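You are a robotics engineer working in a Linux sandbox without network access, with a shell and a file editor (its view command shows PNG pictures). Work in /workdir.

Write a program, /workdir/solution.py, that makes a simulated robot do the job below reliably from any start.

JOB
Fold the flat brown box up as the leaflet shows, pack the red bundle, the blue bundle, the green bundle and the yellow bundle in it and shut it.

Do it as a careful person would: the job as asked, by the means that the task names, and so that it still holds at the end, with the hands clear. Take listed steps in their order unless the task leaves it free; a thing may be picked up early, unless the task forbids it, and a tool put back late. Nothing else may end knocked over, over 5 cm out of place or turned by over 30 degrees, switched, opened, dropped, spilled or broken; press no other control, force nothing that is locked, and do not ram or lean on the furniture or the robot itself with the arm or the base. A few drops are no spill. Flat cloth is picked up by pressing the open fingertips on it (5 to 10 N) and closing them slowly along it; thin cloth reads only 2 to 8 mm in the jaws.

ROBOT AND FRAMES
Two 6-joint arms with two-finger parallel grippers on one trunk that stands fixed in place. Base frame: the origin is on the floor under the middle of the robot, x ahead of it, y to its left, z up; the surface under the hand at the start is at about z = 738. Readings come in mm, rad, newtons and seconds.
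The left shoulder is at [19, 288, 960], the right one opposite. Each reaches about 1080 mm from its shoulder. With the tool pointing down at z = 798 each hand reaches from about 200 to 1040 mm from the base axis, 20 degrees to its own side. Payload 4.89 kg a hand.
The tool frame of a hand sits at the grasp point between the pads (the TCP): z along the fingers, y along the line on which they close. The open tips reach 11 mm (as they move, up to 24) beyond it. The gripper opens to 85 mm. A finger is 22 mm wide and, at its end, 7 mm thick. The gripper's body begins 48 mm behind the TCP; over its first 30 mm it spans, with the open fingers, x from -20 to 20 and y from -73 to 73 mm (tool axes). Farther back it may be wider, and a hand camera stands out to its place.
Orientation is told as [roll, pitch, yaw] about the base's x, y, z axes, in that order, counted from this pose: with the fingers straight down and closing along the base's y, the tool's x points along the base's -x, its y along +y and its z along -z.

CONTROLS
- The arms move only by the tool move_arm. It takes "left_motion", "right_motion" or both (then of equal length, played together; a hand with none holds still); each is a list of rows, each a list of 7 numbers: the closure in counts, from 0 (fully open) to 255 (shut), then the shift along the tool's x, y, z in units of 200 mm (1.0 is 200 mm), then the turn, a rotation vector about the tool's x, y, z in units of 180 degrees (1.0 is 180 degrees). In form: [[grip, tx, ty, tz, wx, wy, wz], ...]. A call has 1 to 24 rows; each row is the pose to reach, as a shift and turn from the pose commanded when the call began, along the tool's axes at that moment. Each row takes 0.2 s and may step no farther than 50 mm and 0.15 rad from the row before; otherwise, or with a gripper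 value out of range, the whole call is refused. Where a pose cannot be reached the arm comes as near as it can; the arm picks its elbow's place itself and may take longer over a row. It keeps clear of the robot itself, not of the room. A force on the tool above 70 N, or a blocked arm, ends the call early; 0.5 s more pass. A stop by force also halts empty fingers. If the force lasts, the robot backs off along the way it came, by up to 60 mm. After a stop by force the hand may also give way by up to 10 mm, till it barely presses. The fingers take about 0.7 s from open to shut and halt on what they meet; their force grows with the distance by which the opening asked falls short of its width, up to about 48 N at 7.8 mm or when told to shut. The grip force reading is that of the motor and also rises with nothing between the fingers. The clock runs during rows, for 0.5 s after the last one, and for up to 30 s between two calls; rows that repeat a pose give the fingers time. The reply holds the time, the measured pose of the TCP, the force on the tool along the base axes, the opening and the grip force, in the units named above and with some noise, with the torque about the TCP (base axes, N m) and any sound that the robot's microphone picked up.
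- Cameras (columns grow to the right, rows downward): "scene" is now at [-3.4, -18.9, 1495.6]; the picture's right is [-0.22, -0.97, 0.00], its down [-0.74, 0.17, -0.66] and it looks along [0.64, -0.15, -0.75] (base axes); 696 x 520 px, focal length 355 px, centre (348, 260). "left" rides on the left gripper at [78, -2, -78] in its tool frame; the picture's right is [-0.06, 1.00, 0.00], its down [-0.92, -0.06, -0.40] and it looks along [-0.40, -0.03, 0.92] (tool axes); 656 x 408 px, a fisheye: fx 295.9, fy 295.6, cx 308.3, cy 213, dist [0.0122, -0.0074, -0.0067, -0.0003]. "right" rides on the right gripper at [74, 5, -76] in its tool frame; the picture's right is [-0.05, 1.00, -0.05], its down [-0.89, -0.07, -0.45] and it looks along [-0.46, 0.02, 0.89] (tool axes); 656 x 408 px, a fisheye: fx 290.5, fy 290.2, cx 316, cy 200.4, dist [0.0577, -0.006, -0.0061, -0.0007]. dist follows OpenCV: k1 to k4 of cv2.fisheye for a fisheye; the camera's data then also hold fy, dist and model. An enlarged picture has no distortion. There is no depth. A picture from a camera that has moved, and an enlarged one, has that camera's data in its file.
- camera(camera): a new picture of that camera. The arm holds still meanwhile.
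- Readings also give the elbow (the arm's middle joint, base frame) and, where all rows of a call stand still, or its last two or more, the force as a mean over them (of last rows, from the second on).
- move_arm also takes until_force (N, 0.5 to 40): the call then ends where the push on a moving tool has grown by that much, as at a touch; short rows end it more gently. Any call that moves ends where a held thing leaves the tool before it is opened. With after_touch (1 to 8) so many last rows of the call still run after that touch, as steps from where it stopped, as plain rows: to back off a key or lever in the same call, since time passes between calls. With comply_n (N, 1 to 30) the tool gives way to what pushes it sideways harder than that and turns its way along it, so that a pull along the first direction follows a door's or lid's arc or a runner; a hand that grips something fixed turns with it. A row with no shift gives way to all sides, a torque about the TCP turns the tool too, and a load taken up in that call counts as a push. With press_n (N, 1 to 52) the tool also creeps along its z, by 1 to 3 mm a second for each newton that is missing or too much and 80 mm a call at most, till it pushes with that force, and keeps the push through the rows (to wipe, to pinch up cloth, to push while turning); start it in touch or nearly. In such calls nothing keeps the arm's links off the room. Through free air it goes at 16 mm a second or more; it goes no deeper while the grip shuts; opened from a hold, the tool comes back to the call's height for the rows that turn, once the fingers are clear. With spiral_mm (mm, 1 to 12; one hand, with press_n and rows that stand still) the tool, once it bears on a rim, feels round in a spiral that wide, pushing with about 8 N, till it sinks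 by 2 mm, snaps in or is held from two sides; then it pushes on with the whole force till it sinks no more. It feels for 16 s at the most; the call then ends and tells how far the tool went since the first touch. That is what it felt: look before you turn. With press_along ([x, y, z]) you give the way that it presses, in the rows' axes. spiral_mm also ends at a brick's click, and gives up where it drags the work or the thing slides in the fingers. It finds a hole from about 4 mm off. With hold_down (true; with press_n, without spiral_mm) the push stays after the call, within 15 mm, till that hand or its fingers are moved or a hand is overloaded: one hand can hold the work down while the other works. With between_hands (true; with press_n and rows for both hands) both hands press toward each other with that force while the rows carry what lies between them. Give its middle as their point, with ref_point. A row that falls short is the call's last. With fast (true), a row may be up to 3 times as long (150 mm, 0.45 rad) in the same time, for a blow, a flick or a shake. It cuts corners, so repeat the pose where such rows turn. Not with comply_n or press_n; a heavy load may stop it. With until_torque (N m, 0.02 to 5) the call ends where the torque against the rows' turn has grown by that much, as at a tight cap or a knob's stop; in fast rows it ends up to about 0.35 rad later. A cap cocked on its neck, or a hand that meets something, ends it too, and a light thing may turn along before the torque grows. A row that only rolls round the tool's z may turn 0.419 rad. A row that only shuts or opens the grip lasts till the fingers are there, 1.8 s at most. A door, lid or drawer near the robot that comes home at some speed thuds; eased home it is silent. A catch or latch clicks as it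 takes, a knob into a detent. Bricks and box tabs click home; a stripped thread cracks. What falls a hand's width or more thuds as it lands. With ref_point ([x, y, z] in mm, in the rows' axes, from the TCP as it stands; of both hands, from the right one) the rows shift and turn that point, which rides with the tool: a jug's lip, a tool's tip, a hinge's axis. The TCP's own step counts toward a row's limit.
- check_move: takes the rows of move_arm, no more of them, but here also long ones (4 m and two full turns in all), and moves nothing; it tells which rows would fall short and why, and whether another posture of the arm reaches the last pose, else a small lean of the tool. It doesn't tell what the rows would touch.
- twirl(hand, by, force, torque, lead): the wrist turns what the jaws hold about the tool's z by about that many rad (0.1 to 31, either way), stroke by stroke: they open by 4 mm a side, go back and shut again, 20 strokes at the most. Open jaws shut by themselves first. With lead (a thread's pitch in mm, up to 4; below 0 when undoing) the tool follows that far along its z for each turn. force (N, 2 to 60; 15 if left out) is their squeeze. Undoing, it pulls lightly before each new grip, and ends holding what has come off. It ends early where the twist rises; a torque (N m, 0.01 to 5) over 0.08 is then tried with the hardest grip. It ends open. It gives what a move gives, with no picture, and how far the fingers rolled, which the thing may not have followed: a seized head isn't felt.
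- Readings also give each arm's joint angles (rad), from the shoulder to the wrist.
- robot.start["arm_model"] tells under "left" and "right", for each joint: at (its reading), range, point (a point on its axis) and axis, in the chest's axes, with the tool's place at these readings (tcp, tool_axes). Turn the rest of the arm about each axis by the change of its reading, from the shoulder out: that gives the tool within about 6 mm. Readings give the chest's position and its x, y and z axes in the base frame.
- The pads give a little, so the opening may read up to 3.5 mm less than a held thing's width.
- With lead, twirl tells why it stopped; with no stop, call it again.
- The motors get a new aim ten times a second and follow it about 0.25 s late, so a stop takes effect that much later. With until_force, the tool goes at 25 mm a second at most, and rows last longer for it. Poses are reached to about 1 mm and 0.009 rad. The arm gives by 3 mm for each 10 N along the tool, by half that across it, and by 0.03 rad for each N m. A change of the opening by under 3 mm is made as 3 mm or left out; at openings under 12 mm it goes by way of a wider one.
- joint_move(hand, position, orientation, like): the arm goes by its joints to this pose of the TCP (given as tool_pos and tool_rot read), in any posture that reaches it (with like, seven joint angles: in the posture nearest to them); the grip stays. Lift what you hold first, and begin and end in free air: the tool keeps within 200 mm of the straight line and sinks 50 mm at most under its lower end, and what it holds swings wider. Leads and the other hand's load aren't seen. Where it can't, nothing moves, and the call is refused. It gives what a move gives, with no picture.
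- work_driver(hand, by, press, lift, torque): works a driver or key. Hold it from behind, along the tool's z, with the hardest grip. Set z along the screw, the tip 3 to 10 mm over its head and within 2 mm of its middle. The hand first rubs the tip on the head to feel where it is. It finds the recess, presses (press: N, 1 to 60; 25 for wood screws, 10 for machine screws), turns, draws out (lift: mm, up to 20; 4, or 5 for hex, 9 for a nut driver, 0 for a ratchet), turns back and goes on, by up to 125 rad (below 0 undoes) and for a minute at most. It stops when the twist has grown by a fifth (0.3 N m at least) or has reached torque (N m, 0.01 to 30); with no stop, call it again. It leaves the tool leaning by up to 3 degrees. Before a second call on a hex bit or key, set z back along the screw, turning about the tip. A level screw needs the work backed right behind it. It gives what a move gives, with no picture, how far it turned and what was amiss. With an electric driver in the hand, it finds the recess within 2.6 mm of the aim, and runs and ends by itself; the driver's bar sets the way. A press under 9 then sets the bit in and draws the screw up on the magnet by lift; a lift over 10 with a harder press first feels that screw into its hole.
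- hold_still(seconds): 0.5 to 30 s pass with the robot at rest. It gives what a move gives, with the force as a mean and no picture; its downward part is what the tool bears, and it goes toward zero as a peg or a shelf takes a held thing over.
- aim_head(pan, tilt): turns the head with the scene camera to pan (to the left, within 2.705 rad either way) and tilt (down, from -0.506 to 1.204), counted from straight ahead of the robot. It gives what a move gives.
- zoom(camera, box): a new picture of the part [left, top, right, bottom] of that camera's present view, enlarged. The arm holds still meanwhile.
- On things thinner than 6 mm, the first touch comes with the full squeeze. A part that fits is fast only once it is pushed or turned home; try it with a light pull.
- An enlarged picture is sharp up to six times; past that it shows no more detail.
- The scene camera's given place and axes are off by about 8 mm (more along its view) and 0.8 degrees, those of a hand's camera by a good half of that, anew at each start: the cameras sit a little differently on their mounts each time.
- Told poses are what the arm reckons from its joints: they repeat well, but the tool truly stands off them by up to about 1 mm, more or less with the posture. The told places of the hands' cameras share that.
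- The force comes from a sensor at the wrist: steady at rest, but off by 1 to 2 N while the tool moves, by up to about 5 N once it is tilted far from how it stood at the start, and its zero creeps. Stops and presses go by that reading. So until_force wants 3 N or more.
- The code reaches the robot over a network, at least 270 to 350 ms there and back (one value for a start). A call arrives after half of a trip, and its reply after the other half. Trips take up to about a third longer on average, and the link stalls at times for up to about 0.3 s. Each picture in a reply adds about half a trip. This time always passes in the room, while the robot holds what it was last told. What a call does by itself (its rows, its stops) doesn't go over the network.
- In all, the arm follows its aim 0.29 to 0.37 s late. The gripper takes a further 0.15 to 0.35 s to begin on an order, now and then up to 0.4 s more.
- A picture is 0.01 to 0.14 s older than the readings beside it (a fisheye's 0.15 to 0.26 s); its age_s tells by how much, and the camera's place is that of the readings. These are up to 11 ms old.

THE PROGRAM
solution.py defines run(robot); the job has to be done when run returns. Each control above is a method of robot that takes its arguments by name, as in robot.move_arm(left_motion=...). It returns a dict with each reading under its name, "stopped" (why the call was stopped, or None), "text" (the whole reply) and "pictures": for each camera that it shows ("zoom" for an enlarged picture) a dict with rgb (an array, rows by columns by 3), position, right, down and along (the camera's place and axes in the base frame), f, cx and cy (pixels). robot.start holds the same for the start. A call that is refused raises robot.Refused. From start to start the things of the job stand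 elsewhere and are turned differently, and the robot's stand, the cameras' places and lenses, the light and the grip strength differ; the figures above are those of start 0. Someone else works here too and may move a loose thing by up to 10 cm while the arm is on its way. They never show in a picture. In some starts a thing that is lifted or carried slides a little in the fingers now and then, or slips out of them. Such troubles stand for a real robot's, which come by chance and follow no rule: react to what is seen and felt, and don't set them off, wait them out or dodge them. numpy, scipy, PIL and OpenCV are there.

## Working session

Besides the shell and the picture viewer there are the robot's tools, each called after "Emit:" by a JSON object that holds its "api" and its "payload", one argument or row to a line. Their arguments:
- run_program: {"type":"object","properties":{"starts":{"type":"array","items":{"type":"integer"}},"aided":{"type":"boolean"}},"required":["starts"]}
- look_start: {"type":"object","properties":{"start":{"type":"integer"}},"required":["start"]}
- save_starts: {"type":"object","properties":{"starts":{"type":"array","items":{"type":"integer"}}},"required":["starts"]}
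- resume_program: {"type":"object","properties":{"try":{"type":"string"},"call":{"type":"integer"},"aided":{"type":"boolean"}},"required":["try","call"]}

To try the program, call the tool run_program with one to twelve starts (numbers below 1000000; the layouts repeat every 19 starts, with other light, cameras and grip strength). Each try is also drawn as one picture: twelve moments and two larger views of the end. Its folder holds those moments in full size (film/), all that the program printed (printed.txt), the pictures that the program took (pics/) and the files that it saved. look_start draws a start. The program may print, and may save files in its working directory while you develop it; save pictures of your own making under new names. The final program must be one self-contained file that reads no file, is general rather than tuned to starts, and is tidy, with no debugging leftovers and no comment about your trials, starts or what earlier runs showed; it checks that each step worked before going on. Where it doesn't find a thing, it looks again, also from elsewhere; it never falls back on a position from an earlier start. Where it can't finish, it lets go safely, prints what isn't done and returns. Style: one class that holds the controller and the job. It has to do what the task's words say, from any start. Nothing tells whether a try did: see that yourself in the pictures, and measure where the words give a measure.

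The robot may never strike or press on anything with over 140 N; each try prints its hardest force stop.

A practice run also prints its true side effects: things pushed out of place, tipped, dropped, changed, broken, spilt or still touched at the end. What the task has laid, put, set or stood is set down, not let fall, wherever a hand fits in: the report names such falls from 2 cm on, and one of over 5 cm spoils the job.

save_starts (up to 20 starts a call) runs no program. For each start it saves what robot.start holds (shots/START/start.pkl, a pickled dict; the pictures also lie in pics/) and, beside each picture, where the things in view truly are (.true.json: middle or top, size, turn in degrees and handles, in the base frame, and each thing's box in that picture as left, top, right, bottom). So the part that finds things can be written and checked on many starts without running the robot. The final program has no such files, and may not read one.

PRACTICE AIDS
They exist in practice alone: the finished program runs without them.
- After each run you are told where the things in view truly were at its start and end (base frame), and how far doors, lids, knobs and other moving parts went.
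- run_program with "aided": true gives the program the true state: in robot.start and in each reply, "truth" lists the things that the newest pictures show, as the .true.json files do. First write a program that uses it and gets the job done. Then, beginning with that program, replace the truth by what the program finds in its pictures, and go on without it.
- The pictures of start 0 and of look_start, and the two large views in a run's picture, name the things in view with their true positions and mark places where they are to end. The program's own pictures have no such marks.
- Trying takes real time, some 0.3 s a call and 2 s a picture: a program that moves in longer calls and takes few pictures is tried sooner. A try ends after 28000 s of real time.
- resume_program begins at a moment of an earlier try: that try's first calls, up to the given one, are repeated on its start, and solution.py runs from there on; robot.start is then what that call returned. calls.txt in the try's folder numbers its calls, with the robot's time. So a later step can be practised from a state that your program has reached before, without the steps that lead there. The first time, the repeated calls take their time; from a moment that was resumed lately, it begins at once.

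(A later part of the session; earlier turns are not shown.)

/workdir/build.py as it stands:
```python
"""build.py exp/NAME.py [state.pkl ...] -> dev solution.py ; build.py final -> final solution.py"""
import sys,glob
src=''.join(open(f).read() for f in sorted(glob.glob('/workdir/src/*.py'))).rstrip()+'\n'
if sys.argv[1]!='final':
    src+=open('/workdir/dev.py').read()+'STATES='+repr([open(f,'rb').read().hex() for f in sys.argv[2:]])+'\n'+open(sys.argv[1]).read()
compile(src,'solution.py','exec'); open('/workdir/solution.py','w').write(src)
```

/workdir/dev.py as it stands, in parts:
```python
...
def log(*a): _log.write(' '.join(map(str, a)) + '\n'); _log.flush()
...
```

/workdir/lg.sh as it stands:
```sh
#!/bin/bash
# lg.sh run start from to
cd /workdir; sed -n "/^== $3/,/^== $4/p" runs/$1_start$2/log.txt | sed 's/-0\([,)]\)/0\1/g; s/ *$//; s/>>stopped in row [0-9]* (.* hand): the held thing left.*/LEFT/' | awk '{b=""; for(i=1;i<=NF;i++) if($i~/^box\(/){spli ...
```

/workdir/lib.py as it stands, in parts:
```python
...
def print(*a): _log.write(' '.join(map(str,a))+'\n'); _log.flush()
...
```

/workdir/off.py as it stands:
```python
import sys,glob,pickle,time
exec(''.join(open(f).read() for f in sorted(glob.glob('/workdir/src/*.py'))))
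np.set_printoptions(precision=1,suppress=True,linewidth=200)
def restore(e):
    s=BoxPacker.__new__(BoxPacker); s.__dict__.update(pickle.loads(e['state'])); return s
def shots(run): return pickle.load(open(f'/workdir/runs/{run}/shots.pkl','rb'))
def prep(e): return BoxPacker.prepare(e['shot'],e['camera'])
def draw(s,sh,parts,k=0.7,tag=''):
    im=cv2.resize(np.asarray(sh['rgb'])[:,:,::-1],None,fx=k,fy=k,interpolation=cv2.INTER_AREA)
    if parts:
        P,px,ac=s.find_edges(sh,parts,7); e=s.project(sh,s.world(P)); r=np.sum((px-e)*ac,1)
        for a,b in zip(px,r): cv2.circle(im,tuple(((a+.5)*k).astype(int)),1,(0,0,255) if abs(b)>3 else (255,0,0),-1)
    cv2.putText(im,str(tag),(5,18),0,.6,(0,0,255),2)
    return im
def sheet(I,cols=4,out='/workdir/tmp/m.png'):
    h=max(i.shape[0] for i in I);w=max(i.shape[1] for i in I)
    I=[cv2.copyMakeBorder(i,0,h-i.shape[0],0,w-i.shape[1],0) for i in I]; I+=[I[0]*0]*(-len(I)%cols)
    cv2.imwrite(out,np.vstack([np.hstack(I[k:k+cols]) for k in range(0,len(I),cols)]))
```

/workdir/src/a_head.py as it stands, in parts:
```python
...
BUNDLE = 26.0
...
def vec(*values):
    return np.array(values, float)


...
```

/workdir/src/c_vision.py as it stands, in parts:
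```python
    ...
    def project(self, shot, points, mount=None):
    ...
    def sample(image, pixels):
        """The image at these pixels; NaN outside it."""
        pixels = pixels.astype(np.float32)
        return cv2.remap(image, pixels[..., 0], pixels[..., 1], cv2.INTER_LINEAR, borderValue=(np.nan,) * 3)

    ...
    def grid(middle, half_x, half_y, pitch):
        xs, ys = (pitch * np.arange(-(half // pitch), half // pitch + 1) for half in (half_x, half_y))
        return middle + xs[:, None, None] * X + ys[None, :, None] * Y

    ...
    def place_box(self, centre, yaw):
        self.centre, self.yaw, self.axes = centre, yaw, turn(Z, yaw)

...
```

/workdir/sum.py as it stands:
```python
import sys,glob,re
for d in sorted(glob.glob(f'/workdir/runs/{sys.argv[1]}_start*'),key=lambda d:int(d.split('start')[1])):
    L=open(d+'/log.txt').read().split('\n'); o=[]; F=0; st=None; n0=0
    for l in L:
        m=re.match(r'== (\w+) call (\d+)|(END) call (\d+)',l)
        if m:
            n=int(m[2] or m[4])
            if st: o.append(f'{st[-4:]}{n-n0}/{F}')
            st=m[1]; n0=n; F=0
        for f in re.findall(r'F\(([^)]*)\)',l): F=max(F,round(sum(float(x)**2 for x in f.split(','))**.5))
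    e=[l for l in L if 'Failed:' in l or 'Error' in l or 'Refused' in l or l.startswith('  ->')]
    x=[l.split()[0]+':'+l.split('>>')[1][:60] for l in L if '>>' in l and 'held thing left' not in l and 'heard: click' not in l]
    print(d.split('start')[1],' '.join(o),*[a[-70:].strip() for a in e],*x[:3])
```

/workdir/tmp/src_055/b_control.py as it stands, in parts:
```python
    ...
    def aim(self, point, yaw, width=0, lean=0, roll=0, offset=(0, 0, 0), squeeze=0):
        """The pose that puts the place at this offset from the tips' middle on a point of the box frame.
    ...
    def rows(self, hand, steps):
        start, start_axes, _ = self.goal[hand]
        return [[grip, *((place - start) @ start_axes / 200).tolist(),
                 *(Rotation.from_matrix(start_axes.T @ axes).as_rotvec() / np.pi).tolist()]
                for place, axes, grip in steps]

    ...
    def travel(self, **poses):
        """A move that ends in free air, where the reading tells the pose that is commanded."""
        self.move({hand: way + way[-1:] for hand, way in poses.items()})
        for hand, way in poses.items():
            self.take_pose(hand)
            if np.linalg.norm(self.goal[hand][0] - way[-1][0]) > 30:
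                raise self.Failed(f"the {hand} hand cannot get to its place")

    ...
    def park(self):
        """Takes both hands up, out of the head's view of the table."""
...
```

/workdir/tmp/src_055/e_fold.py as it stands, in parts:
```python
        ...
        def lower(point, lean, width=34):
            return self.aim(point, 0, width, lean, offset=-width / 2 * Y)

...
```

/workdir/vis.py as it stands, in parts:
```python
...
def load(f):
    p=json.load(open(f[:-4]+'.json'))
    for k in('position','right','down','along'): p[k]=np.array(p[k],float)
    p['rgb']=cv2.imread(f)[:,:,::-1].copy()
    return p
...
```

Emit:
{"api": "run_program", "payload": {
  "starts": [49,51,53,55,56,57,61,64],
  "aided": true
}}

```text
start 49: the program ran to its end; ended at 601 s after 228 calls; force stops 0; side effects: none; picture: runs/060_start49/film.png
truly, at the start (base frame, mm): flat brown box middle [609.0, -252.0, 748.0], turned -18.0 degrees; red bundle middle [701.0, -728.0, 759.0], turned -3.0 degrees; flat brown box inside top [609.0, -250.0, 749.0], turned -18.0 degrees; blue bundle middle [574.0, -540.0, 759.0], turned -161.0 degrees; green bundle middle [522.0, -603.0, 759.0], turned 64.0 degrees; yellow bundle middle [495.0, -679.0, 759.0], turned -146.0 degrees; flat brown box left lid wing middle [570.0, -24.0, 748.0], turned to 0.0 degrees (shut 90.0, open 0.0); flat brown box left back ear middle [529.0, -117.0, 748.0], turned to 0.0 degrees (shut 90.0, open 0.0); flat brown box lid middle [672.0, -60.0, 748.0], turned to 0.0 degrees (shut 90.0, open 0.0); flat brown box back wall middle [641.0, -153.0, 748.0], turned to -0.0 degrees (shut 90.0, open 0.0); flat brown box lid flap middle [701.0, 29.0, 748.0], turned to 0.0 degrees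 (shut 90.0, open 0.0); flat brown box left side middle [497.0, -215.0, 748.0], turned to 0.0 degrees (shut 90.0, open 0.0); flat brown box right lid wing middle [776.0, -91.0, 748.0], turned to 0.0 degrees (shut 90.0, open 0.0); flat brown box right back ear middle [753.0, -191.0, 748.0], turned to 0.0 degrees (shut 90.0, open 0.0); flat brown box inner wall middle [561.0, -396.0, 748.0], turned to 0.0 degrees (shut 90.0, open 0.0); flat brown box wall top middle [569.0, -373.0, 748.0], turned to -0.0 degrees (shut 90.0, open 0.0)
truly, at the end (base frame, mm): flat brown box middle [547.0, -151.0, 748.0], turned -10.0 degrees; red bundle middle [656.0, -671.0, 760.0], turned 74.0 degrees; flat brown box inside top [547.0, -150.0, 749.0], turned -10.0 degrees; blue bundle middle [574.0, -540.0, 759.0], turned -161.0 degrees; green bundle middle [522.0, -603.0, 759.0], turned 64.0 degrees; yellow bundle middle [495.0, -679.0, 759.0], turned -146.0 degrees; flat brown box lid flap middle [583.0, 59.0, 904.0], turned to 59.0 degrees (shut 90.0, open 0.0); flat brown box right front ear middle [603.0, -240.0, 770.0], turned to 89.8 degrees (shut 90.0, open 0.0); flat brown box lid middle [575.0, 13.0, 831.0], turned to 8.7 degrees (shut 90.0, open 0.0); flat brown box wall top middle [534.0, -229.0, 791.0], turned to 82.6 degrees (shut 90.0, open 0.0); flat brown box left lid wing middle [484.0, 18.0, 844.0], turned to 94.2 degrees (shut 90.0, open 0.0); flat brown box right side middle [643.0, -168.0, 769.0], turned to 88.6 degrees (shut 90.0, open 0.0); flat brown box right lid wing middle [662.0, -12.0, 844.0], turned to 96.8 degrees (shut 90.0, open 0.0); flat brown box front wall middle [533.0, -232.0, 769.0], turned to 89.4 degrees (shut 90.0, open 0.0); flat brown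 box inner wall middle [535.0, -225.0, 770.0], turned to 96.4 degrees (shut 90.0, open 0.0); leaflet middle [890.0, -375.0, 879.0], turned -95.0 degrees
truly, parts that move: flat brown box left lid wing turns from 90 (shut) to 0 (open) degrees: 0 at the start, 0 to 164 on the way, 94.2 at the end; flat brown box left back ear turns from 90 (shut) to 0 (open) degrees: 0 at the start, -27.9 to 154.2 on the way, 83.8 at the end; flat brown box lid turns from 90 (shut) to 0 (open) degrees: 0 at the start, -0.7 to 42.3 on the way, 8.7 at the end; flat brown box back wall turns from 90 (shut) to 0 (open) degrees: -0 at the start, -0 to 84 on the way, 38.8 at the end; flat brown box lid flap turns from 90 (shut) to 0 (open) degrees: 0 at the start, -28.7 to 101.8 on the way, 59 at the end; flat brown box left side turns from 90 (shut) to 0 (open) degrees: 0 at the start, -0.6 to 146.6 on the way, 88.5 at the end; flat brown box right lid wing turns from 90 (shut) to 0 (open) degrees: 0 at the start, 0 to 163 on the way, 96.8 at the end; flat brown box right back ear turns from 90 (shut) to 0 (open) degrees: 0 at the start, -26.5 to 152.7 on the way, 83.8 at the end

start 51: the program ran to its end; ended at 489 s after 178 calls; force stops 0; side effects: flat box left dust is still touched; picture: runs/060_start51/film.png
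truly, at the start (base frame, mm): flat brown box middle [611.0, 20.0, 740.0], turned -13.0 degrees; red bundle middle [754.0, -376.0, 751.0], turned -93.0 degrees; flat brown box inside top [611.0, 22.0, 741.0], turned -13.0 degrees; blue bundle middle [598.0, -324.0, 751.0], turned -25.0 degrees; green bundle middle [722.0, -270.0, 751.0], turned -86.0 degrees; yellow bundle middle [532.0, -413.0, 751.0], turned 7.0 degrees; flat brown box back wall middle [635.0, 120.0, 740.0], turned to -0.0 degrees (shut 90.0, open 0.0); flat brown box left side middle [496.0, 47.0, 740.0], turned to 0.0 degrees (shut 90.0, open 0.0); flat brown box left back ear middle [520.0, 147.0, 740.0], turned to 0.0 degrees (shut 90.0, open 0.0); flat brown box front wall middle [587.0, -81.0, 740.0], turned to -0.0 degrees (shut 90.0, open 0.0); flat brown box right side middle [726.0, -7.0, 740.0], turned to 0.0 degrees (shut 90.0, open 0.0); flat brown box right back ear middle [749.0, 93.0, 740.0], turned to 0.0 degrees (shut 90.0, open 0.0); flat brown box lid middle [658.0, 216.0, 740.0], turned to 0.0 degrees (shut 90.0, open 0.0); flat brown box wall top middle [582.0, -105.0, 740.0], turned to -0.0 degrees (shut 90.0, open 0.0); flat brown box left front ear middle [472.0, -55.0, 740.0], turned to -0.0 degrees (shut 90.0, open 0.0); flat brown box left lid wing middle [553.0, 243.0, 740.0], turned to 0.0 degrees (shut 90.0, open 0.0)
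truly, at the end (base frame, mm): flat brown box middle [533.0, 17.0, 752.0], turned -4.0 degrees; red bundle middle [754.0, -376.0, 751.0], turned -93.0 degrees; flat brown box inside top [533.0, 19.0, 753.0], turned -4.0 degrees; blue bundle middle [598.0, -324.0, 751.0], turned -25.0 degrees; green bundle middle [722.0, -270.0, 751.0], turned -86.0 degrees; yellow bundle middle [532.0, -413.0, 751.0], turned 7.0 degrees; flat brown box left lid wing middle [456.0, 226.0, 756.0], turned to 92.2 degrees (shut 90.0, open 0.0); flat brown box lid middle [547.0, 217.0, 740.0], turned to 3.1 degrees (shut 90.0, open 0.0); flat brown box back wall middle [540.0, 119.0, 741.0], turned to 3.8 degrees (shut 90.0, open 0.0); flat brown box lid flap middle [553.0, 302.0, 755.0], turned to 58.9 degrees (shut 90.0, open 0.0); flat brown box left back ear middle [466.0, 106.0, 764.0], turned to 79.9 degrees (shut 90.0, open 0.0); flat brown box right back ear middle [611.0, 96.0, 764.0], turned to 80.4 degrees (shut 90.0, open 0.0); flat brown box right lid wing middle [637.0, 214.0, 756.0], turned to 96.4 degrees (shut 90.0, open 0.0); flat brown box left side middle [436.0, 26.0, 773.0], turned to 89.0 degrees (shut 90.0, open 0.0); flat brown box right side middle [629.0, 13.0, 773.0], turned to 88.9 degrees (shut 90.0, open 0.0); flat brown box inner wall middle [528.0, -54.0, 783.0], turned to 93.2 degrees (shut 90.0, open 0.0)
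truly, parts that move: flat brown box back wall turns from 90 (shut) to 0 (open) degrees: -0 at the start, -0 to 3.8 on the way, 3.8 at the end; flat brown box left side turns from 90 (shut) to 0 (open) degrees: 0 at the start, -0.3 to 151.4 on the way, 89 at the end; flat brown box left back ear turns from 90 (shut) to 0 (open) degrees: 0 at the start, -48 to 152.8 on the way, 79.9 at the end; flat brown box front wall turns from 90 (shut) to 0 (open) degrees: -0 at the start, -0 to 90.6 on the way, 89.3 at the end; flat brown box right side turns from 90 (shut) to 0 (open) degrees: 0 at the start, 0 to 145.9 on the way, 88.9 at the end; flat brown box right back ear turns from 90 (shut) to 0 (open) degrees: 0 at the start, -27.7 to 153.4 on the way, 80.4 at the end; flat brown box lid turns from 90 (shut) to 0 (open) degrees: 0 at the start, -0.7 to 44.4 on the way, 3.1 at the end; flat brown box wall top turns from 90 (shut) to 0 (open) degrees: -0 at the start, -0 to 98.2 on the way, 85.8 at the end

start 53: the program ran to its end; ended at 505 s after 181 calls; force stops 0; side effects: flat box left dust is still touched; picture: runs/060_start53/film.png
truly, at the start (base frame, mm): flat brown box middle [629.0, -35.0, 736.0], turned 43.0 degrees; red bundle middle [545.0, -290.0, 748.0], turned -108.0 degrees; flat brown box inside top [627.0, -34.0, 738.0], turned 43.0 degrees; blue bundle middle [693.0, -315.0, 748.0], turned -60.0 degrees; green bundle middle [771.0, -444.0, 748.0], turned 146.0 degrees; yellow bundle middle [614.0, -430.0, 748.0], turned -121.0 degrees; flat brown box back wall middle [558.0, 40.0, 736.0], turned to -0.0 degrees (shut 90.0, open 0.0); flat brown box left back ear middle [472.0, -41.0, 736.0], turned to 0.0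 degrees (shut 90.0, open 0.0); flat brown box lid middle [491.0, 112.0, 736.0], turned to -0.0 degrees (shut 90.0, open 0.0); flat brown box right back ear middle [644.0, 120.0, 736.0], turned to 0.0 degrees (shut 90.0, open 0.0); flat brown box left side middle [542.0, -116.0, 736.0], turned to 0.0 degrees (shut 90.0, open 0.0); flat brown box left lid wing middle [410.0, 39.0, 736.0], turned to 0.0 degrees (shut 90.0, open 0.0); flat brown box right side middle [715.0, 46.0, 736.0], turned to 0.0 degrees (shut 90.0, open 0.0); flat brown box right lid wing middle [568.0, 188.0, 736.0], turned to 0.0 degrees (shut 90.0, open 0.0); flat brown box front wall middle [699.0, -110.0, 736.0], turned to -0.0 degrees (shut 90.0, open 0.0); flat brown box lid flap middle [427.0, 180.0, 736.0], turned to 0.0 degrees (shut 90.0, open 0.0)
truly, at the end (base frame, mm): flat brown box middle [549.0, -35.0, 749.0], turned -3.0 degrees; red bundle middle [545.0, -290.0, 748.0], turned -108.0 degrees; flat brown box inside top [549.0, -33.0, 750.0], turned -3.0 degrees; blue bundle middle [693.0, -315.0, 748.0], turned -60.0 degrees; green bundle middle [771.0, -444.0, 748.0], turned 146.0 degrees; yellow bundle middle [614.0, -430.0, 748.0], turned -121.0 degrees; flat brown box left lid wing middle [470.0, 174.0, 753.0], turned to 92.1 degrees (shut 90.0, open 0.0); flat brown box lid middle [561.0, 166.0, 736.0], turned to 3.3 degrees (shut 90.0, open 0.0); flat brown box back wall middle [555.0, 68.0, 737.0], turned to 3.9 degrees (shut 90.0, open 0.0); flat brown box lid flap middle [566.0, 251.0, 751.0], turned to 59.3 degrees (shut 90.0, open 0.0); flat brown box left back ear middle [482.0, 54.0, 760.0], turned to 80.5 degrees (shut 90.0, open 0.0); flat brown box right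 back ear middle [627.0, 45.0, 760.0], turned to 80.9 degrees (shut 90.0, open 0.0); flat brown box right lid wing middle [651.0, 163.0, 753.0], turned to 97.0 degrees (shut 90.0, open 0.0); flat brown box left side middle [453.0, -26.0, 770.0], turned to 88.9 degrees (shut 90.0, open 0.0); flat brown box right side middle [646.0, -38.0, 770.0], turned to 88.9 degrees (shut 90.0, open 0.0); flat brown box wall top middle [545.0, -107.0, 802.0], turned to 85.2 degrees (shut 90.0, open 0.0)
truly, parts that move: flat brown box back wall turns from 90 (shut) to 0 (open) degrees: -0 at the start, -0 to 3.9 on the way, 3.9 at the end; flat brown box left back ear turns from 90 (shut) to 0 (open) degrees: 0 at the start, -49.7 to 153.7 on the way, 80.5 at the end; flat brown box lid turns from 90 (shut) to 0 (open) degrees: -0 at the start, -0.6 to 47.3 on the way, 3.3 at the end; flat brown box right back ear turns from 90 (shut) to 0 (open) degrees: 0 at the start, -27.9 to 154.6 on the way, 80.9 at the end; flat brown box left side turns from 90 (shut) to 0 (open) degrees: 0 at the start, -0.4 to 151.9 on the way, 88.9 at the end; flat brown box left lid wing turns from 90 (shut) to 0 (open) degrees: 0 at the start, -0.1 to 165.6 on the way, 92.1 at the end; flat brown box right side turns from 90 (shut) to 0 (open) degrees: 0 at the start, 0 to 146 on the way, 88.9 at the end; flat brown box right lid wing turns from 90 (shut) to 0 (open) degrees: 0 at the start, 0 to 163.3 on the way, 97 at the end

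start 55: the program ran to its end; ended at 735 s after 275 calls; force stops 0; side effects: none; picture: runs/060_start55/film.png
truly, at the start (base frame, mm): flat brown box middle [668.0, 137.0, 745.0], turned 16.0 degrees; red bundle middle [610.0, -308.0, 756.0], turned 2.0 degrees; flat brown box inside top [667.0, 139.0, 747.0], turned 16.0 degrees; blue bundle middle [733.0, -235.0, 756.0], turned 5.0 degrees; green bundle middle [828.0, -293.0, 756.0], turned 90.0 degrees; yellow bundle middle [648.0, -87.0, 756.0], turned -54.0 degrees; flat brown box back wall middle [640.0, 236.0, 745.0], turned to -0.0 degrees (shut 90.0, open 0.0); flat brown box left back ear middle [526.0, 204.0, 745.0], turned to 0.0 degrees (shut 90.0, open 0.0); flat brown box left side middle [554.0, 105.0, 745.0], turned to 0.0 degrees (shut 90.0, open 0.0); flat brown box lid middle [613.0, 331.0, 745.0], turned to 0.0 degrees (shut 90.0, open 0.0); flat brown box left lid wing middle [508.0, 304.0, 745.0], turned to 0.0 degrees (shut 90.0, open 0.0); flat brown box right back ear middle [753.0, 268.0, 745.0], turned to 0.0 degrees (shut 90.0, open 0.0); flat brown box right side middle [781.0, 169.0, 745.0], turned to 0.0 degrees (shut 90.0, open 0.0); flat brown box front wall middle [696.0, 37.0, 745.0], turned to -0.0 degrees (shut 90.0, open 0.0); flat brown box left front ear middle [583.0, 4.0, 745.0], turned to -0.0 degrees (shut 90.0, open 0.0); flat brown box right lid wing middle [717.0, 363.0, 745.0], turned to 0.0 degrees (shut 90.0, open 0.0)
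truly, at the end (base frame, mm): flat brown box middle [559.0, 168.0, 745.0], turned 5.0 degrees; red bundle middle [625.0, 177.0, 759.0], turned 1.0 degrees; flat brown box inside top [559.0, 170.0, 747.0], turned 5.0 degrees; blue bundle middle [590.0, 173.0, 759.0], turned 6.0 degrees; green bundle middle [546.0, 169.0, 759.0], turned 4.0 degrees; yellow bundle middle [501.0, 165.0, 759.0], turned -175.0 degrees; flat brown box back wall middle [552.0, 250.0, 767.0], turned to 87.7 degrees (shut 90.0, open 0.0); flat brown box right back ear middle [625.0, 252.0, 767.0], turned to 89.4 degrees (shut 90.0, open 0.0); flat brown box left back ear middle [481.0, 241.0, 767.0], turned to 89.4 degrees (shut 90.0, open 0.0); flat brown box lid middle [558.0, 175.0, 785.0], turned to 94.8 degrees (shut 90.0, open 0.0); flat brown box right lid wing middle [648.0, 180.0, 768.0], turned to 96.7 degrees (shut 90.0, open 0.0); flat brown box left lid wing middle [468.0, 166.0, 768.0], turned to 93.2 degrees (shut 90.0, open 0.0); flat brown box right side middle [655.0, 176.0, 767.0], turned to 89.6 degrees (shut 90.0, open 0.0); flat brown box left side middle [463.0, 161.0, 767.0], turned to 89.6 degrees (shut 90.0, open 0.0); flat brown box lid flap middle [565.0, 98.0, 764.0], turned to 84.9 degrees (shut 90.0, open 0.0); flat brown box inner wall middle [565.0, 94.0, 768.0], turned to 95.0 degrees (shut 90.0, open 0.0)
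truly, parts that move: flat brown box back wall turns from 90 (shut) to 0 (open) degrees: -0 at the start, -0 to 90.6 on the way, 87.7 at the end; flat brown box left back ear turns from 90 (shut) to 0 (open) degrees: 0 at the start, -36.7 to 153.6 on the way, 89.4 at the end; flat brown box left side turns from 90 (shut) to 0 (open) degrees: 0 at the start, -0.3 to 148.6 on the way, 89.6 at the end; flat brown box lid turns from 90 (shut) to 0 (open) degrees: 0 at the start, -0.6 to 94.8 on the way, 94.8 at the end; flat brown box left lid wing turns from 90 (shut) to 0 (open) degrees: 0 at the start, 0 to 163.8 on the way, 93.2 at the end; flat brown box right back ear turns from 90 (shut) to 0 (open) degrees: 0 at the start, -27.9 to 154.2 on the way, 89.4 at the end; flat brown box right side turns from 90 (shut) to 0 (open) degrees: 0 at the start, 0 to 146.6 on the way, 89.6 at the end; flat brown box front wall turns from 90 (shut) to 0 (open) degrees: -0 at the start, -0 to 90.7 on the way, 89.3 at the end

start 56: the simulator could not run this start; take another

start 57: the program ran to its end; ended at 447 s after 165 calls; force stops 0; side effects: flat box lid is still touched; picture: runs/060_start57/film.png
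truly, at the start (base frame, mm): flat brown box middle [481.0, 111.0, 740.0], turned 9.0 degrees; red bundle middle [639.0, -168.0, 751.0], turned -31.0 degrees; flat brown box inside top [481.0, 112.0, 741.0], turned 9.0 degrees; blue bundle middle [487.0, -483.0, 751.0], turned 57.0 degrees; green bundle middle [707.0, -208.0, 751.0], turned 173.0 degrees; yellow bundle middle [696.0, -357.0, 751.0], turned 179.0 degrees; flat brown box right side middle [598.0, 129.0, 740.0], turned to 0.0 degrees (shut 90.0, open 0.0); flat brown box right back ear middle [582.0, 230.0, 740.0], turned to 0.0 degrees (shut 90.0, open 0.0); flat brown box back wall middle [465.0, 213.0, 740.0], turned to -0.0 degrees (shut 90.0, open 0.0); leaflet middle [783.0, 136.0, 871.0], turned -97.0 degrees; flat brown box right front ear middle [613.0, 25.0, 740.0], turned to -0.0 degrees (shut 90.0, open 0.0); flat brown box front wall middle [497.0, 9.0, 740.0], turned to -0.0 degrees (shut 90.0, open 0.0); flat brown box wall top middle [500.0, -16.0, 740.0], turned to -0.0 degrees (shut 90.0, open 0.0); flat brown box right lid wing middle [557.0, 329.0, 740.0], turned to 0.0 degrees (shut 90.0, open 0.0); flat brown box lid middle [450.0, 310.0, 740.0], turned to 0.0 degrees (shut 90.0, open 0.0); flat brown box left side middle [364.0, 93.0, 740.0], turned to 0.0 degrees (shut 90.0, open 0.0)
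truly, at the end (base frame, mm): flat brown box middle [460.0, 111.0, 754.0], turned 3.0 degrees; red bundle middle [639.0, -168.0, 751.0], turned -31.0 degrees; flat brown box inside top [460.0, 113.0, 755.0], turned 3.0 degrees; blue bundle middle [487.0, -483.0, 751.0], turned 57.0 degrees; green bundle middle [707.0, -208.0, 751.0], turned 173.0 degrees; yellow bundle middle [696.0, -357.0, 751.0], turned 179.0 degrees; flat brown box lid middle [451.0, 311.0, 740.0], turned to 3.6 degrees (shut 90.0, open 0.0); flat brown box back wall middle [455.0, 213.0, 741.0], turned to 4.2 degrees (shut 90.0, open 0.0); flat brown box right back ear middle [529.0, 198.0, 764.0], turned to 80.7 degrees (shut 90.0, open 0.0); flat brown box left back ear middle [383.0, 192.0, 764.0], turned to 80.6 degrees (shut 90.0, open 0.0); flat brown box right lid wing middle [559.0, 319.0, 740.0], turned to 0.2 degrees (shut 90.0, open 0.0); flat brown box left lid wing middle [344.0, 309.0, 747.0], turned to 26.8 degrees (shut 90.0, open 0.0); flat brown box lid flap middle [447.0, 396.0, 755.0], turned to 58.8 degrees (shut 90.0, open 0.0); flat brown box right side middle [557.0, 118.0, 775.0], turned to 88.9 degrees (shut 90.0, open 0.0); flat brown box left side middle [363.0, 109.0, 775.0], turned to 88.9 degrees (shut 90.0, open 0.0); flat brown box inner wall middle [464.0, 40.0, 786.0], turned to 92.5 degrees (shut 90.0, open 0.0)
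truly, parts that move: flat brown box right side turns from 90 (shut) to 0 (open) degrees: 0 at the start, 0 to 146.9 on the way, 88.9 at the end; flat brown box right back ear turns from 90 (shut) to 0 (open) degrees: 0 at the start, -29.3 to 154.3 on the way, 80.7 at the end; flat brown box back wall turns from 90 (shut) to 0 (open) degrees: -0 at the start, -0.1 to 4.2 on the way, 4.2 at the end; flat brown box right front ear turns from 90 (shut) to 0 (open) degrees: -0 at the start, -29.3 to 153.6 on the way, 89.5 at the end; flat brown box front wall turns from 90 (shut) to 0 (open) degrees: -0 at the start, -0 to 90.4 on the way, 89.3 at the end; flat brown box wall top turns from 90 (shut) to 0 (open) degrees: -0 at the start, -0 to 98.4 on the way, 86.5 at the end; flat brown box right lid wing turns from 90 (shut) to 0 (open) degrees: 0 at the start, 0 to 0.2 on the way, 0.2 at the end; flat brown box lid turns from 90 (shut) to 0 (open) degrees: 0 at the start, -0.7 to 44 on the way, 3.6 at the end

start 61: the program ran to its end; ended at 698 s after 273 calls; force stops 0; side effects: none; picture: runs/060_start61/film.png
truly, at the start (base frame, mm): flat brown box middle [671.0, -118.0, 748.0], turned 18.0 degrees; red bundle middle [604.0, -561.0, 760.0], turned -4.0 degrees; flat brown box inside top [671.0, -117.0, 749.0], turned 18.0 degrees; blue bundle middle [557.0, -398.0, 760.0], turned 94.0 degrees; green bundle middle [478.0, -512.0, 760.0], turned 4.0 degrees; yellow bundle middle [718.0, -459.0, 760.0], turned 85.0 degrees; flat brown box left lid wing middle [506.0, 43.0, 748.0], turned to 0.0 degrees (shut 90.0, open 0.0); flat brown box left back ear middle [528.0, -56.0, 748.0], turned to 0.0 degrees (shut 90.0, open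 0.0); flat brown box back wall middle [640.0, -20.0, 748.0], turned to -0.0 degrees (shut 90.0, open 0.0); flat brown box lid middle [610.0, 73.0, 748.0], turned to 0.0 degrees (shut 90.0, open 0.0); flat brown box left side middle [559.0, -154.0, 748.0], turned to 0.0 degrees (shut 90.0, open 0.0); flat brown box lid flap middle [582.0, 162.0, 748.0], turned to 0.0 degrees (shut 90.0, open 0.0); flat brown box right lid wing middle [713.0, 109.0, 748.0], turned to 0.0 degrees (shut 90.0, open 0.0); flat brown box right back ear middle [753.0, 15.0, 748.0], turned to 0.0 degrees (shut 90.0, open 0.0); flat brown box right side middle [784.0, -83.0, 748.0], turned to 0.0 degrees (shut 90.0, open 0.0); flat brown box left front ear middle [591.0, -255.0, 748.0], turned to -0.0 degrees (shut 90.0, open 0.0)
truly, at the end (base frame, mm): flat brown box middle [567.0, -110.0, 748.0], turned -11.0 degrees; red bundle middle [640.0, -110.0, 763.0], turned -11.0 degrees; flat brown box inside top [568.0, -108.0, 749.0], turned -11.0 degrees; blue bundle middle [604.0, -108.0, 763.0], turned -9.0 degrees; green bundle middle [557.0, -103.0, 763.0], turned -11.0 degrees; yellow bundle middle [511.0, -94.0, 763.0], turned -11.0 degrees; flat brown box back wall middle [582.0, -30.0, 770.0], turned to 90.0 degrees (shut 90.0, open 0.0); flat brown box right back ear middle [653.0, -47.0, 770.0], turned to 89.5 degrees (shut 90.0, open 0.0); flat brown box left back ear middle [511.0, -20.0, 770.0], turned to 89.5 degrees (shut 90.0, open 0.0); flat brown box lid middle [568.0, -105.0, 788.0], turned to 92.5 degrees (shut 90.0, open 0.0); flat brown box right lid wing middle [656.0, -124.0, 771.0], turned to 96.8 degrees (shut 90.0, open 0.0); flat brown box left lid wing middle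 [478.0, -90.0, 771.0], turned to 93.5 degrees (shut 90.0, open 0.0); flat brown box right side middle [662.0, -128.0, 770.0], turned to 89.3 degrees (shut 90.0, open 0.0); flat brown box left side middle [472.0, -92.0, 770.0], turned to 89.3 degrees (shut 90.0, open 0.0); flat brown box wall top middle [553.0, -187.0, 791.0], turned to 87.6 degrees (shut 90.0, open 0.0); flat brown box inner wall middle [553.0, -184.0, 770.0], turned to 91.6 degrees (shut 90.0, open 0.0)
truly, parts that move: flat brown box left lid wing turns from 90 (shut) to 0 (open) degrees: 0 at the start, 0 to 165 on the way, 93.5 at the end; flat brown box left back ear turns from 90 (shut) to 0 (open) degrees: 0 at the start, -40.2 to 154.8 on the way, 89.5 at the end; flat brown box back wall turns from 90 (shut) to 0 (open) degrees: -0 at the start, -0 to 90.6 on the way, 90 at the end; flat brown box lid turns from 90 (shut) to 0 (open) degrees: 0 at the start, -0.6 to 92.5 on the way, 92.5 at the end; flat brown box left side turns from 90 (shut) to 0 (open) degrees: 0 at the start, -0.4 to 149.4 on the way, 89.3 at the end; flat brown box lid flap turns from 90 (shut) to 0 (open) degrees: 0 at the start, -28.9 to 105.5 on the way, 87.5 at the end; flat brown box right lid wing turns from 90 (shut) to 0 (open) degrees: 0 at the start, 0 to 163 on the way, 96.8 at the end; flat brown box right back ear turns from 90 (shut) to 0 (open) degrees: 0 at the start, -25.7 to 154 on the way, 89.5 at the end

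start 64: the program ran to its end; ended at 484 s after 176 calls; force stops 0; side effects: flat box lid is still touched; picture: runs/060_start64/film.png
truly, at the start (base frame, mm): flat brown box middle [548.0, 67.0, 749.0], turned -4.0 degrees; red bundle middle [432.0, -320.0, 760.0], turned 47.0 degrees; flat brown box inside top [548.0, 69.0, 750.0], turned -4.0 degrees; blue bundle middle [548.0, -304.0, 760.0], turned -43.0 degrees; green bundle middle [635.0, -316.0, 760.0], turned -85.0 degrees; yellow bundle middle [490.0, -174.0, 760.0], turned -134.0 degrees; flat brown box back wall middle [556.0, 170.0, 749.0], turned to -0.0 degrees (shut 90.0, open 0.0); flat brown box right side middle [666.0, 58.0, 749.0], turned to 0.0 degrees (shut 90.0, open 0.0); flat brown box front wall middle [540.0, -36.0, 749.0], turned to -0.0 degrees (shut 90.0, open 0.0); flat brown box left side middle [430.0, 76.0, 749.0], turned to 0.0 degrees (shut 90.0, open 0.0); flat brown box right back ear middle [673.0, 160.0, 749.0], turned to 0.0 degrees (shut 90.0, open 0.0); flat brown box wall top middle [538.0, -61.0, 749.0], turned to -0.0 degrees (shut 90.0, open 0.0); flat brown box left back ear middle [438.0, 178.0, 749.0], turned to 0.0 degrees (shut 90.0, open 0.0); flat brown box right front ear middle [658.0, -47.0, 749.0], turned to -0.0 degrees (shut 90.0, open 0.0); flat brown box inner wall middle [537.0, -85.0, 749.0], turned to 0.0 degrees (shut 90.0, open 0.0); flat brown box left front ear middle [422.0, -29.0, 749.0], turned to -0.0 degrees (shut 90.0, open 0.0)
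truly, at the end (base frame, mm): flat brown box middle [448.0, 123.0, 761.0], turned 2.0 degrees; red bundle middle [432.0, -320.0, 760.0], turned 47.0 degrees; flat brown box inside top [448.0, 125.0, 762.0], turned 2.0 degrees; blue bundle middle [548.0, -304.0, 760.0], turned -43.0 degrees; green bundle middle [635.0, -316.0, 760.0], turned -85.0 degrees; yellow bundle middle [490.0, -174.0, 760.0], turned -134.0 degrees; flat brown box lid middle [443.0, 324.0, 749.0], turned to 3.6 degrees (shut 90.0, open 0.0); flat brown box back wall middle [445.0, 226.0, 750.0], turned to 3.1 degrees (shut 90.0, open 0.0); flat brown box left lid wing middle [334.0, 324.0, 749.0], turned to 0.3 degrees (shut 90.0, open 0.0); flat brown box left back ear middle [373.0, 205.0, 773.0], turned to 80.4 degrees (shut 90.0, open 0.0); flat brown box right back ear middle [518.0, 209.0, 773.0], turned to 82.1 degrees (shut 90.0, open 0.0); flat brown box right lid wing middle [551.0, 329.0, 749.0], turned to 0.2 degrees (shut 90.0, open 0.0); flat brown box lid flap middle [440.0, 409.0, 763.0], turned to 58.6 degrees (shut 90.0, open 0.0); flat brown box right side middle [545.0, 128.0, 782.0], turned to 89.5 degrees (shut 90.0, open 0.0); flat brown box left side middle [351.0, 123.0, 782.0], turned to 89.0 degrees (shut 90.0, open 0.0); flat brown box inner wall middle [450.0, 52.0, 792.0], turned to 93.4 degrees (shut 90.0, open 0.0)
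truly, parts that move: flat brown box back wall turns from 90 (shut) to 0 (open) degrees: -0 at the start, -0 to 3.1 on the way, 3.1 at the end; flat brown box right side turns from 90 (shut) to 0 (open) degrees: 0 at the start, 0 to 146.5 on the way, 89.5 at the end; flat brown box front wall turns from 90 (shut) to 0 (open) degrees: -0 at the start, -0 to 90.8 on the way, 89.3 at the end; flat brown box left side turns from 90 (shut) to 0 (open) degrees: 0 at the start, -0.2 to 149.7 on the way, 89 at the end; flat brown box right back ear turns from 90 (shut) to 0 (open) degrees: 0 at the start, -27.9 to 154.7 on the way, 82.1 at the end; flat brown box wall top turns from 90 (shut) to 0 (open) degrees: -0 at the start, -0 to 98.1 on the way, 85.6 at the end; flat brown box left back ear turns from 90 (shut) to 0 (open) degrees: 0 at the start, -41.4 to 153.5 on the way, 80.4 at the end; flat brown box right front ear turns from 90 (shut) to 0 (open) degrees: -0 at the start, -27.9 to 153.9 on the way, 89.5 at the end
```

```bash
cd /workdir && python3 sum.py 060
```

```text
49 eady27/7 ides36/52 ears32/50 ront43/20 back11/3 ings37/51 _lid15/26 pack27/1 <run_path>.BoxPacker.Failed: the red bundle is not to be seen
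51 eady27/8 ides34/52 ears32/51 ront34/22 back10/6 ings36/54 _lid5/9 raise Refused(got["refused"]) Refused: row 1 steps farther than a row can; nothing moved
53 eady28/16 ides34/52 ears32/53 ront35/23 back10/5 ings37/50 _lid5/10 raise Refused(got["refused"]) Refused: row 1 steps farther than a row can; nothing moved
55 eady27/8 ides34/53 ears32/51 ront38/25 back10/6 ings37/53 _lid14/25 pack68/2 shut15/17
56 eady27/9 ides38/51 ears32/51 ront39/22 back11/5 ings38/52 _lid14/26 pack81/1 shut15/19
57 eady27/4 ides35/52 ears32/51 ront38/25 back11/3 ings22/53 <run_path>.BoxPacker.Failed: the left hand cannot get to its place 161:left hand out of reach, approached as far as the arm can: ro
61 eady28/7 ides35/52 ears32/54 ront37/22 back10/3 ings36/53 _lid14/28 pack66/2 shut15/22
64 eady27/8 ides37/50 ears32/52 ront34/19 back11/5 ings35/51 <run_path>.BoxPacker.Failed: a panel does not fold up 149:left hand out of reach, approached as far as the arm can: ro 150:left hand out of reach, approached as far as the arm can: ro 159:left hand out of reach, approached as far as the arm can: ro
```

```bash
cd /workdir; for s in 49 51 53 55 56 57 61 64; do python3 - <<X
import pickle,glob,re
L=open('/workdir/runs/060_start$s/log.txt').read(); n=re.search(r'== fold_back call (\d+)',L)[1]
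a=pickle.load(open(f'/workdir/runs/060_start$s/state_{n}.pkl','rb'))['ang']; print($s,a['nbe'],a['fbe'],end='; ')
X
done; echo; ./lg.sh 060 51 fold_back fold_wings 150;  ./lg.sh 060 51 raise_lid x 250 | sed -n '2,7p'; grep -h -B1 'out of reach' runs/060_start{57,64}/log.txt | cut -c1-250 | head -5; ./lg.sh 060 49 pack x 140 | sed -n '2,26p'
```

```text
49 81 83; 51 80 81; 53 81 81; 55 80 81; 56 81 80; 57 81 81; 61 81 81; 64 80 82; 
== fold_back call 127 t 335.8
128 l(2,22,80)F(1,-2,1)w39 box(1.7,0.4,-0.5)-0.4
129 l(43,307,228)F(2,-2,1)w60 r(-44,-78,70)F(0,0,0)w30 
130 r(-46,-78,22)F(0,0,0)w10 box(1.5,-0.8,-0.5)-0.3
131 r(-46,-89,21)F(1,1,0)w10 box(1.9,-16.8,0.5)-0.7t29
132 l(45,237,186)F(2,-2,2)w3 box(1.1,-19.0,0.5)-1.3t29
133 l(43,-2,183)F(-6,2,0)w3 r(-45,-78,22)F(4,-1,4)w10 flap=-29 lid=44 box(2.7,-1.3,-0.5)-0.6
134 l(45,274,13)F(-2,-3,5)w3 flap=102 lid=0 
135 l(45,274,13)F(-2,0,2)w3 
136 l(46,306,98)F(1,-1,0)w30 flap=59 lid=7 
137 r(-45,-78,130)F(0,0,0)w40 
== fold_wings call 137 t 379.4
174 l(-31,300,132)F(1,-1,1)w30 box(0.5,1.1,2.5)+0.5t7
175 l(-91,225,16)F(2,-2,2)w30 box(0.5,1.1,2.5)+0.5t7
176 l(-93,225,16)F(-8,-2,4)w3 nwing=93 box(0.5,1.1,2.5)+0.5t7
177 r(-2,171,48)F(2,1,0)w40 box(-5.5,-1.8,2.5)-2.0t7 LEFT
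EXC ^^^^^^^^^
File "solution.py", line 943, in call
 160 l(-110,219,87)F(1,-0,0)w48  box(0.0,0.2,2.7)+0.1t8  
 161 l(-110,219,39)F(0,-0,0)w48  box(0.0,0.2,2.7)+0.1t8  >>left hand out of reach, approached as far as the arm can: row 4 (row 4: the arm would meet the robot's body; short by 18.0 mm and 0.0 rad)
--
  fit ['l'] [62]  box(1.3,0.5,2.6)+0.2t7
 149 l(-111,184,25)F(0,1,0)w48  box(1.3,0.5,2.6)+0.2t7  >>left hand out of reach, approached as far as the arm can: row 8 (row 8: the arm would meet the robot's body; short by 15.0 mm and 0.0 rad)
202 r(0,1,110)F(0,0,0)w85 box(-4.7,-4.2,-0.1)-2.7
fit ['r'] [99] box(-0.7,0.9,-0.1)-0.1
204 r(245,-542,113)F(0,0,0)w44 
bundles r(1,1)+1 g(0,-1)-3 y(1,-1)+0
206 r(246,-541,59)F(0,0,0)w44 
bundles r(1,1)+1 y(1,-1)+0
208 r(247,-541,51)F(0,0,0)w44 
209 r(247,-541,7)F(0,0,0)w44 
210 r(247,-541,8)F(0,1,0)w27 
211 r(247,-541,44)F(0,0,-1)w27 red(247,-541,50) 
212 r(168,-386,43)F(0,0,0)w19 red(193,-493,14)  LEFT
213 r(54,-120,75)F(-1,0,0)w19 
fit ['r'] [71] box(-0.7,0.2,-0.1)+0.1
215 r(55,5,65)F(1,0,0)w19 
216 r(55,4,65)F(1,-1,0)w26 
217 r(1,0,109)F(1,0,-1)w85 
fit ['r'] [101] box(-0.8,0.9,-0.1)-0.0
bundles
219 r(60,-220,230)F(0,0,-1)w85 
bundles b(0,1)+0 g(2,-2)+0 y(2,1)-3
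221 r(29,-20,230)F(0,0,0)w85 
bundles b(0,1)+0 g(3,-2)+6 y(3,-1)+3
223 r(169,-331,230)F(0,1,-1)w85 
bundles b(0,1)+0 g(1,-1)+0 y(1,-1)+3
225 r(0,-339,230)F(0,1,-1)w85 
```

```bash
cd /workdir && cat > exp/p4.py <<'X'
def main(s):
    s.park(); s.place_box(vec(0, 0, 740), 0.0)
    s.travel(left=[s.aim((450, 250, 200), -90)])
    def ok(*a, **k):
        r = s.robot.check_move(left_motion=s.rows('left', [s.aim(*a, **k)]))
        s.last = r['text']; return 'short' not in r['text'] or 'no row' in r['text'].lower()
    ok((450, 250, 100), -90); log('##', s.last[:300]); ok((200, 300, 0), -90); log('##', s.last[:400])
    for name, z, k in (('r-7', 3, dict(yaw=-90, roll=-7)), ('r0', 3, dict(yaw=-90)), ('r-7 z60', 60, dict(yaw=-90, roll=-7)), ('r-7 lean15', 3, dict(yaw=-90, roll=-7, lean=15)), ('r-7 lean-15', 3, dict(yaw=-90, roll=-7, lean=-15)), ('r-7 yaw89', 3, dict(yaw=89, roll=-7))):
        o = []
        for y in (150, 250, 320, 400):
            lo, hi = 180, 440
            for _ in range(6):
                m = (lo + hi) / 2
                if ok((m, y, z), width=48, **k): hi = m
                else: lo = m
            o.append(round(hi))
        log('##', name, o)
X
python3 build.py exp/p4.py
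```

```text
(no output)
```

Emit:
{"api": "run_program", "payload": {
  "starts": [57],
  "aided": true
}}

```text
start 57: the program ran to its end; ended at 55 s after 148 calls; force stops 0; side effects: none; picture: runs/061_start57/film.png
truly, at the start (base frame, mm): flat brown box middle [481.0, 111.0, 740.0], turned 9.0 degrees; red bundle middle [639.0, -168.0, 751.0], turned -31.0 degrees; flat brown box inside top [481.0, 112.0, 741.0], turned 9.0 degrees; blue bundle middle [487.0, -483.0, 751.0], turned 57.0 degrees; green bundle middle [707.0, -208.0, 751.0], turned 173.0 degrees; yellow bundle middle [696.0, -357.0, 751.0], turned 179.0 degrees; flat brown box right side middle [598.0, 129.0, 740.0], turned to 0.0 degrees (shut 90.0, open 0.0); flat brown box right back ear middle [582.0, 230.0, 740.0], turned to 0.0 degrees (shut 90.0, open 0.0); flat brown box back wall middle [465.0, 213.0, 740.0], turned to -0.0 degrees (shut 90.0, open 0.0); leaflet middle [783.0, 136.0, 871.0], turned -97.0 degrees; flat brown box right front ear middle [613.0, 25.0, 740.0], turned to -0.0 degrees (shut 90.0, open 0.0); flat brown box front wall middle [497.0, 9.0, 740.0], turned to -0.0 degrees (shut 90.0, open 0.0); flat brown box wall top middle [500.0, -16.0, 740.0], turned to -0.0 degrees (shut 90.0, open 0.0); flat brown box right lid wing middle [557.0, 329.0, 740.0], turned to 0.0 degrees (shut 90.0, open 0.0); flat brown box lid middle [450.0, 310.0, 740.0], turned to 0.0 degrees (shut 90.0, open 0.0); flat brown box left side middle [364.0, 93.0, 740.0], turned to 0.0 degrees (shut 90.0, open 0.0)
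truly, at the end (base frame, mm): flat brown box middle [481.0, 111.0, 740.0], turned 9.0 degrees; red bundle middle [639.0, -168.0, 751.0], turned -31.0 degrees; flat brown box inside top [481.0, 112.0, 741.0], turned 9.0 degrees; blue bundle middle [487.0, -483.0, 751.0], turned 57.0 degrees; green bundle middle [707.0, -208.0, 751.0], turned 173.0 degrees; yellow bundle middle [696.0, -357.0, 751.0], turned 179.0 degrees; flat brown box back wall middle [465.0, 213.0, 740.0], turned to -0.0 degrees (shut 90.0, open 0.0); flat brown box lid middle [450.0, 310.0, 740.0], turned to 0.0 degrees (shut 90.0, open 0.0); flat brown box left back ear middle [349.0, 194.0, 740.0], turned to 0.0 degrees (shut 90.0, open 0.0); flat brown box left lid wing middle [343.0, 296.0, 740.0], turned to 0.0 degrees (shut 90.0, open 0.0); flat brown box right lid wing middle [557.0, 329.0, 740.0], turned to 0.0 degrees (shut 90.0, open 0.0); flat brown box right back ear middle [582.0, 230.0, 740.0], turned to 0.0 degrees (shut 90.0, open 0.0); flat brown box lid flap middle [436.0, 402.0, 740.0], turned to 0.0 degrees (shut 90.0, open 0.0); flat brown box left side middle [364.0, 93.0, 740.0], turned to 0.0 degrees (shut 90.0, open 0.0); flat brown box right side middle [598.0, 129.0, 740.0], turned to 0.0 degrees (shut 90.0, open 0.0); flat brown box front wall middle [497.0, 9.0, 740.0], turned to -0.0 degrees (shut 90.0, open 0.0)
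truly, parts that move: flat brown box right side turns from 90 (shut) to 0 (open) degrees: 0 at the start, 0 to 0 on the way, 0 at the end; flat brown box right back ear turns from 90 (shut) to 0 (open) degrees: 0 at the start, 0 to 0 on the way, 0 at the end; flat brown box back wall turns from 90 (shut) to 0 (open) degrees: -0 at the start, -0 to -0 on the way, -0 at the end; flat brown box right front ear turns from 90 (shut) to 0 (open) degrees: -0 at the start, -0 to -0 on the way, -0 at the end; flat brown box front wall turns from 90 (shut) to 0 (open) degrees: -0 at the start, -0 to -0 on the way, -0 at the end; flat brown box wall top turns from 90 (shut) to 0 (open) degrees: -0 at the start, -0 to -0 on the way, -0 at the end; flat brown box right lid wing turns from 90 (shut) to 0 (open) degrees: 0 at the start, 0 to 0 on the way, 0 at the end; flat brown box lid turns from 90 (shut) to 0 (open) degrees: 0 at the start, 0 to 0 on the way, 0 at the end
```

```bash
cd /workdir && grep -A3 -E '^##|EXC' runs/061_start57/log.txt | cut -c1-400 | head -30
```

```text
## every row is in reach
## left hand would fall short: row 1 (row 1: the arm would meet the robot's body; short by 92.0 mm and 0.0 rad; no clear posture reaches the last pose from here; it does with the tool turned by [0.0, 0.262, 0.0] rad about the base axes)
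## r-7 [212, 314, 351, 371]
## r0 [200, 273, 314, 334]
## r-7 z60 [184, 282, 326, 347]
## r-7 lean15 [217, 233, 314, 359]
## r-7 lean-15 [290, 351, 367, 363]
## r-7 yaw89 [212, 314, 351, 371]
END call 2 t 5.9 {}
```

```bash
cd /workdir; cat > tmp/x.py <<'X'
from off import *
S=shots('060_start49'); I=[]
for e in S:
    if e['n'] in (224,):
        s=restore(e); sh=prep(e); I.append(np.asarray(e['shot']['rgb'])[:,:,::-1].copy())
        cells = vec(*e['T']['red bundle']['centre'][:2],s.centre[2]) + s.grid(vec(0, 0, BUNDLE), 100, 100, .5)
        I.append(np.nan_to_num(s.sample(sh['smooth'],s.project(sh,cells))).clip(0,255).astype(np.uint8)[:,:,::-1]); print(e['T']['red bundle'])
sheet(I,2)
X
./py tmp/x.py
```

```text
{'name': 'red bundle', 'centre': [656.0, -671.0, 760.0], 'size': [27.0, 100.0, 25.0], 'yaw': 74.0, 'tilt': 90, 'foot_top_z': [746.0, 773.0]}
```

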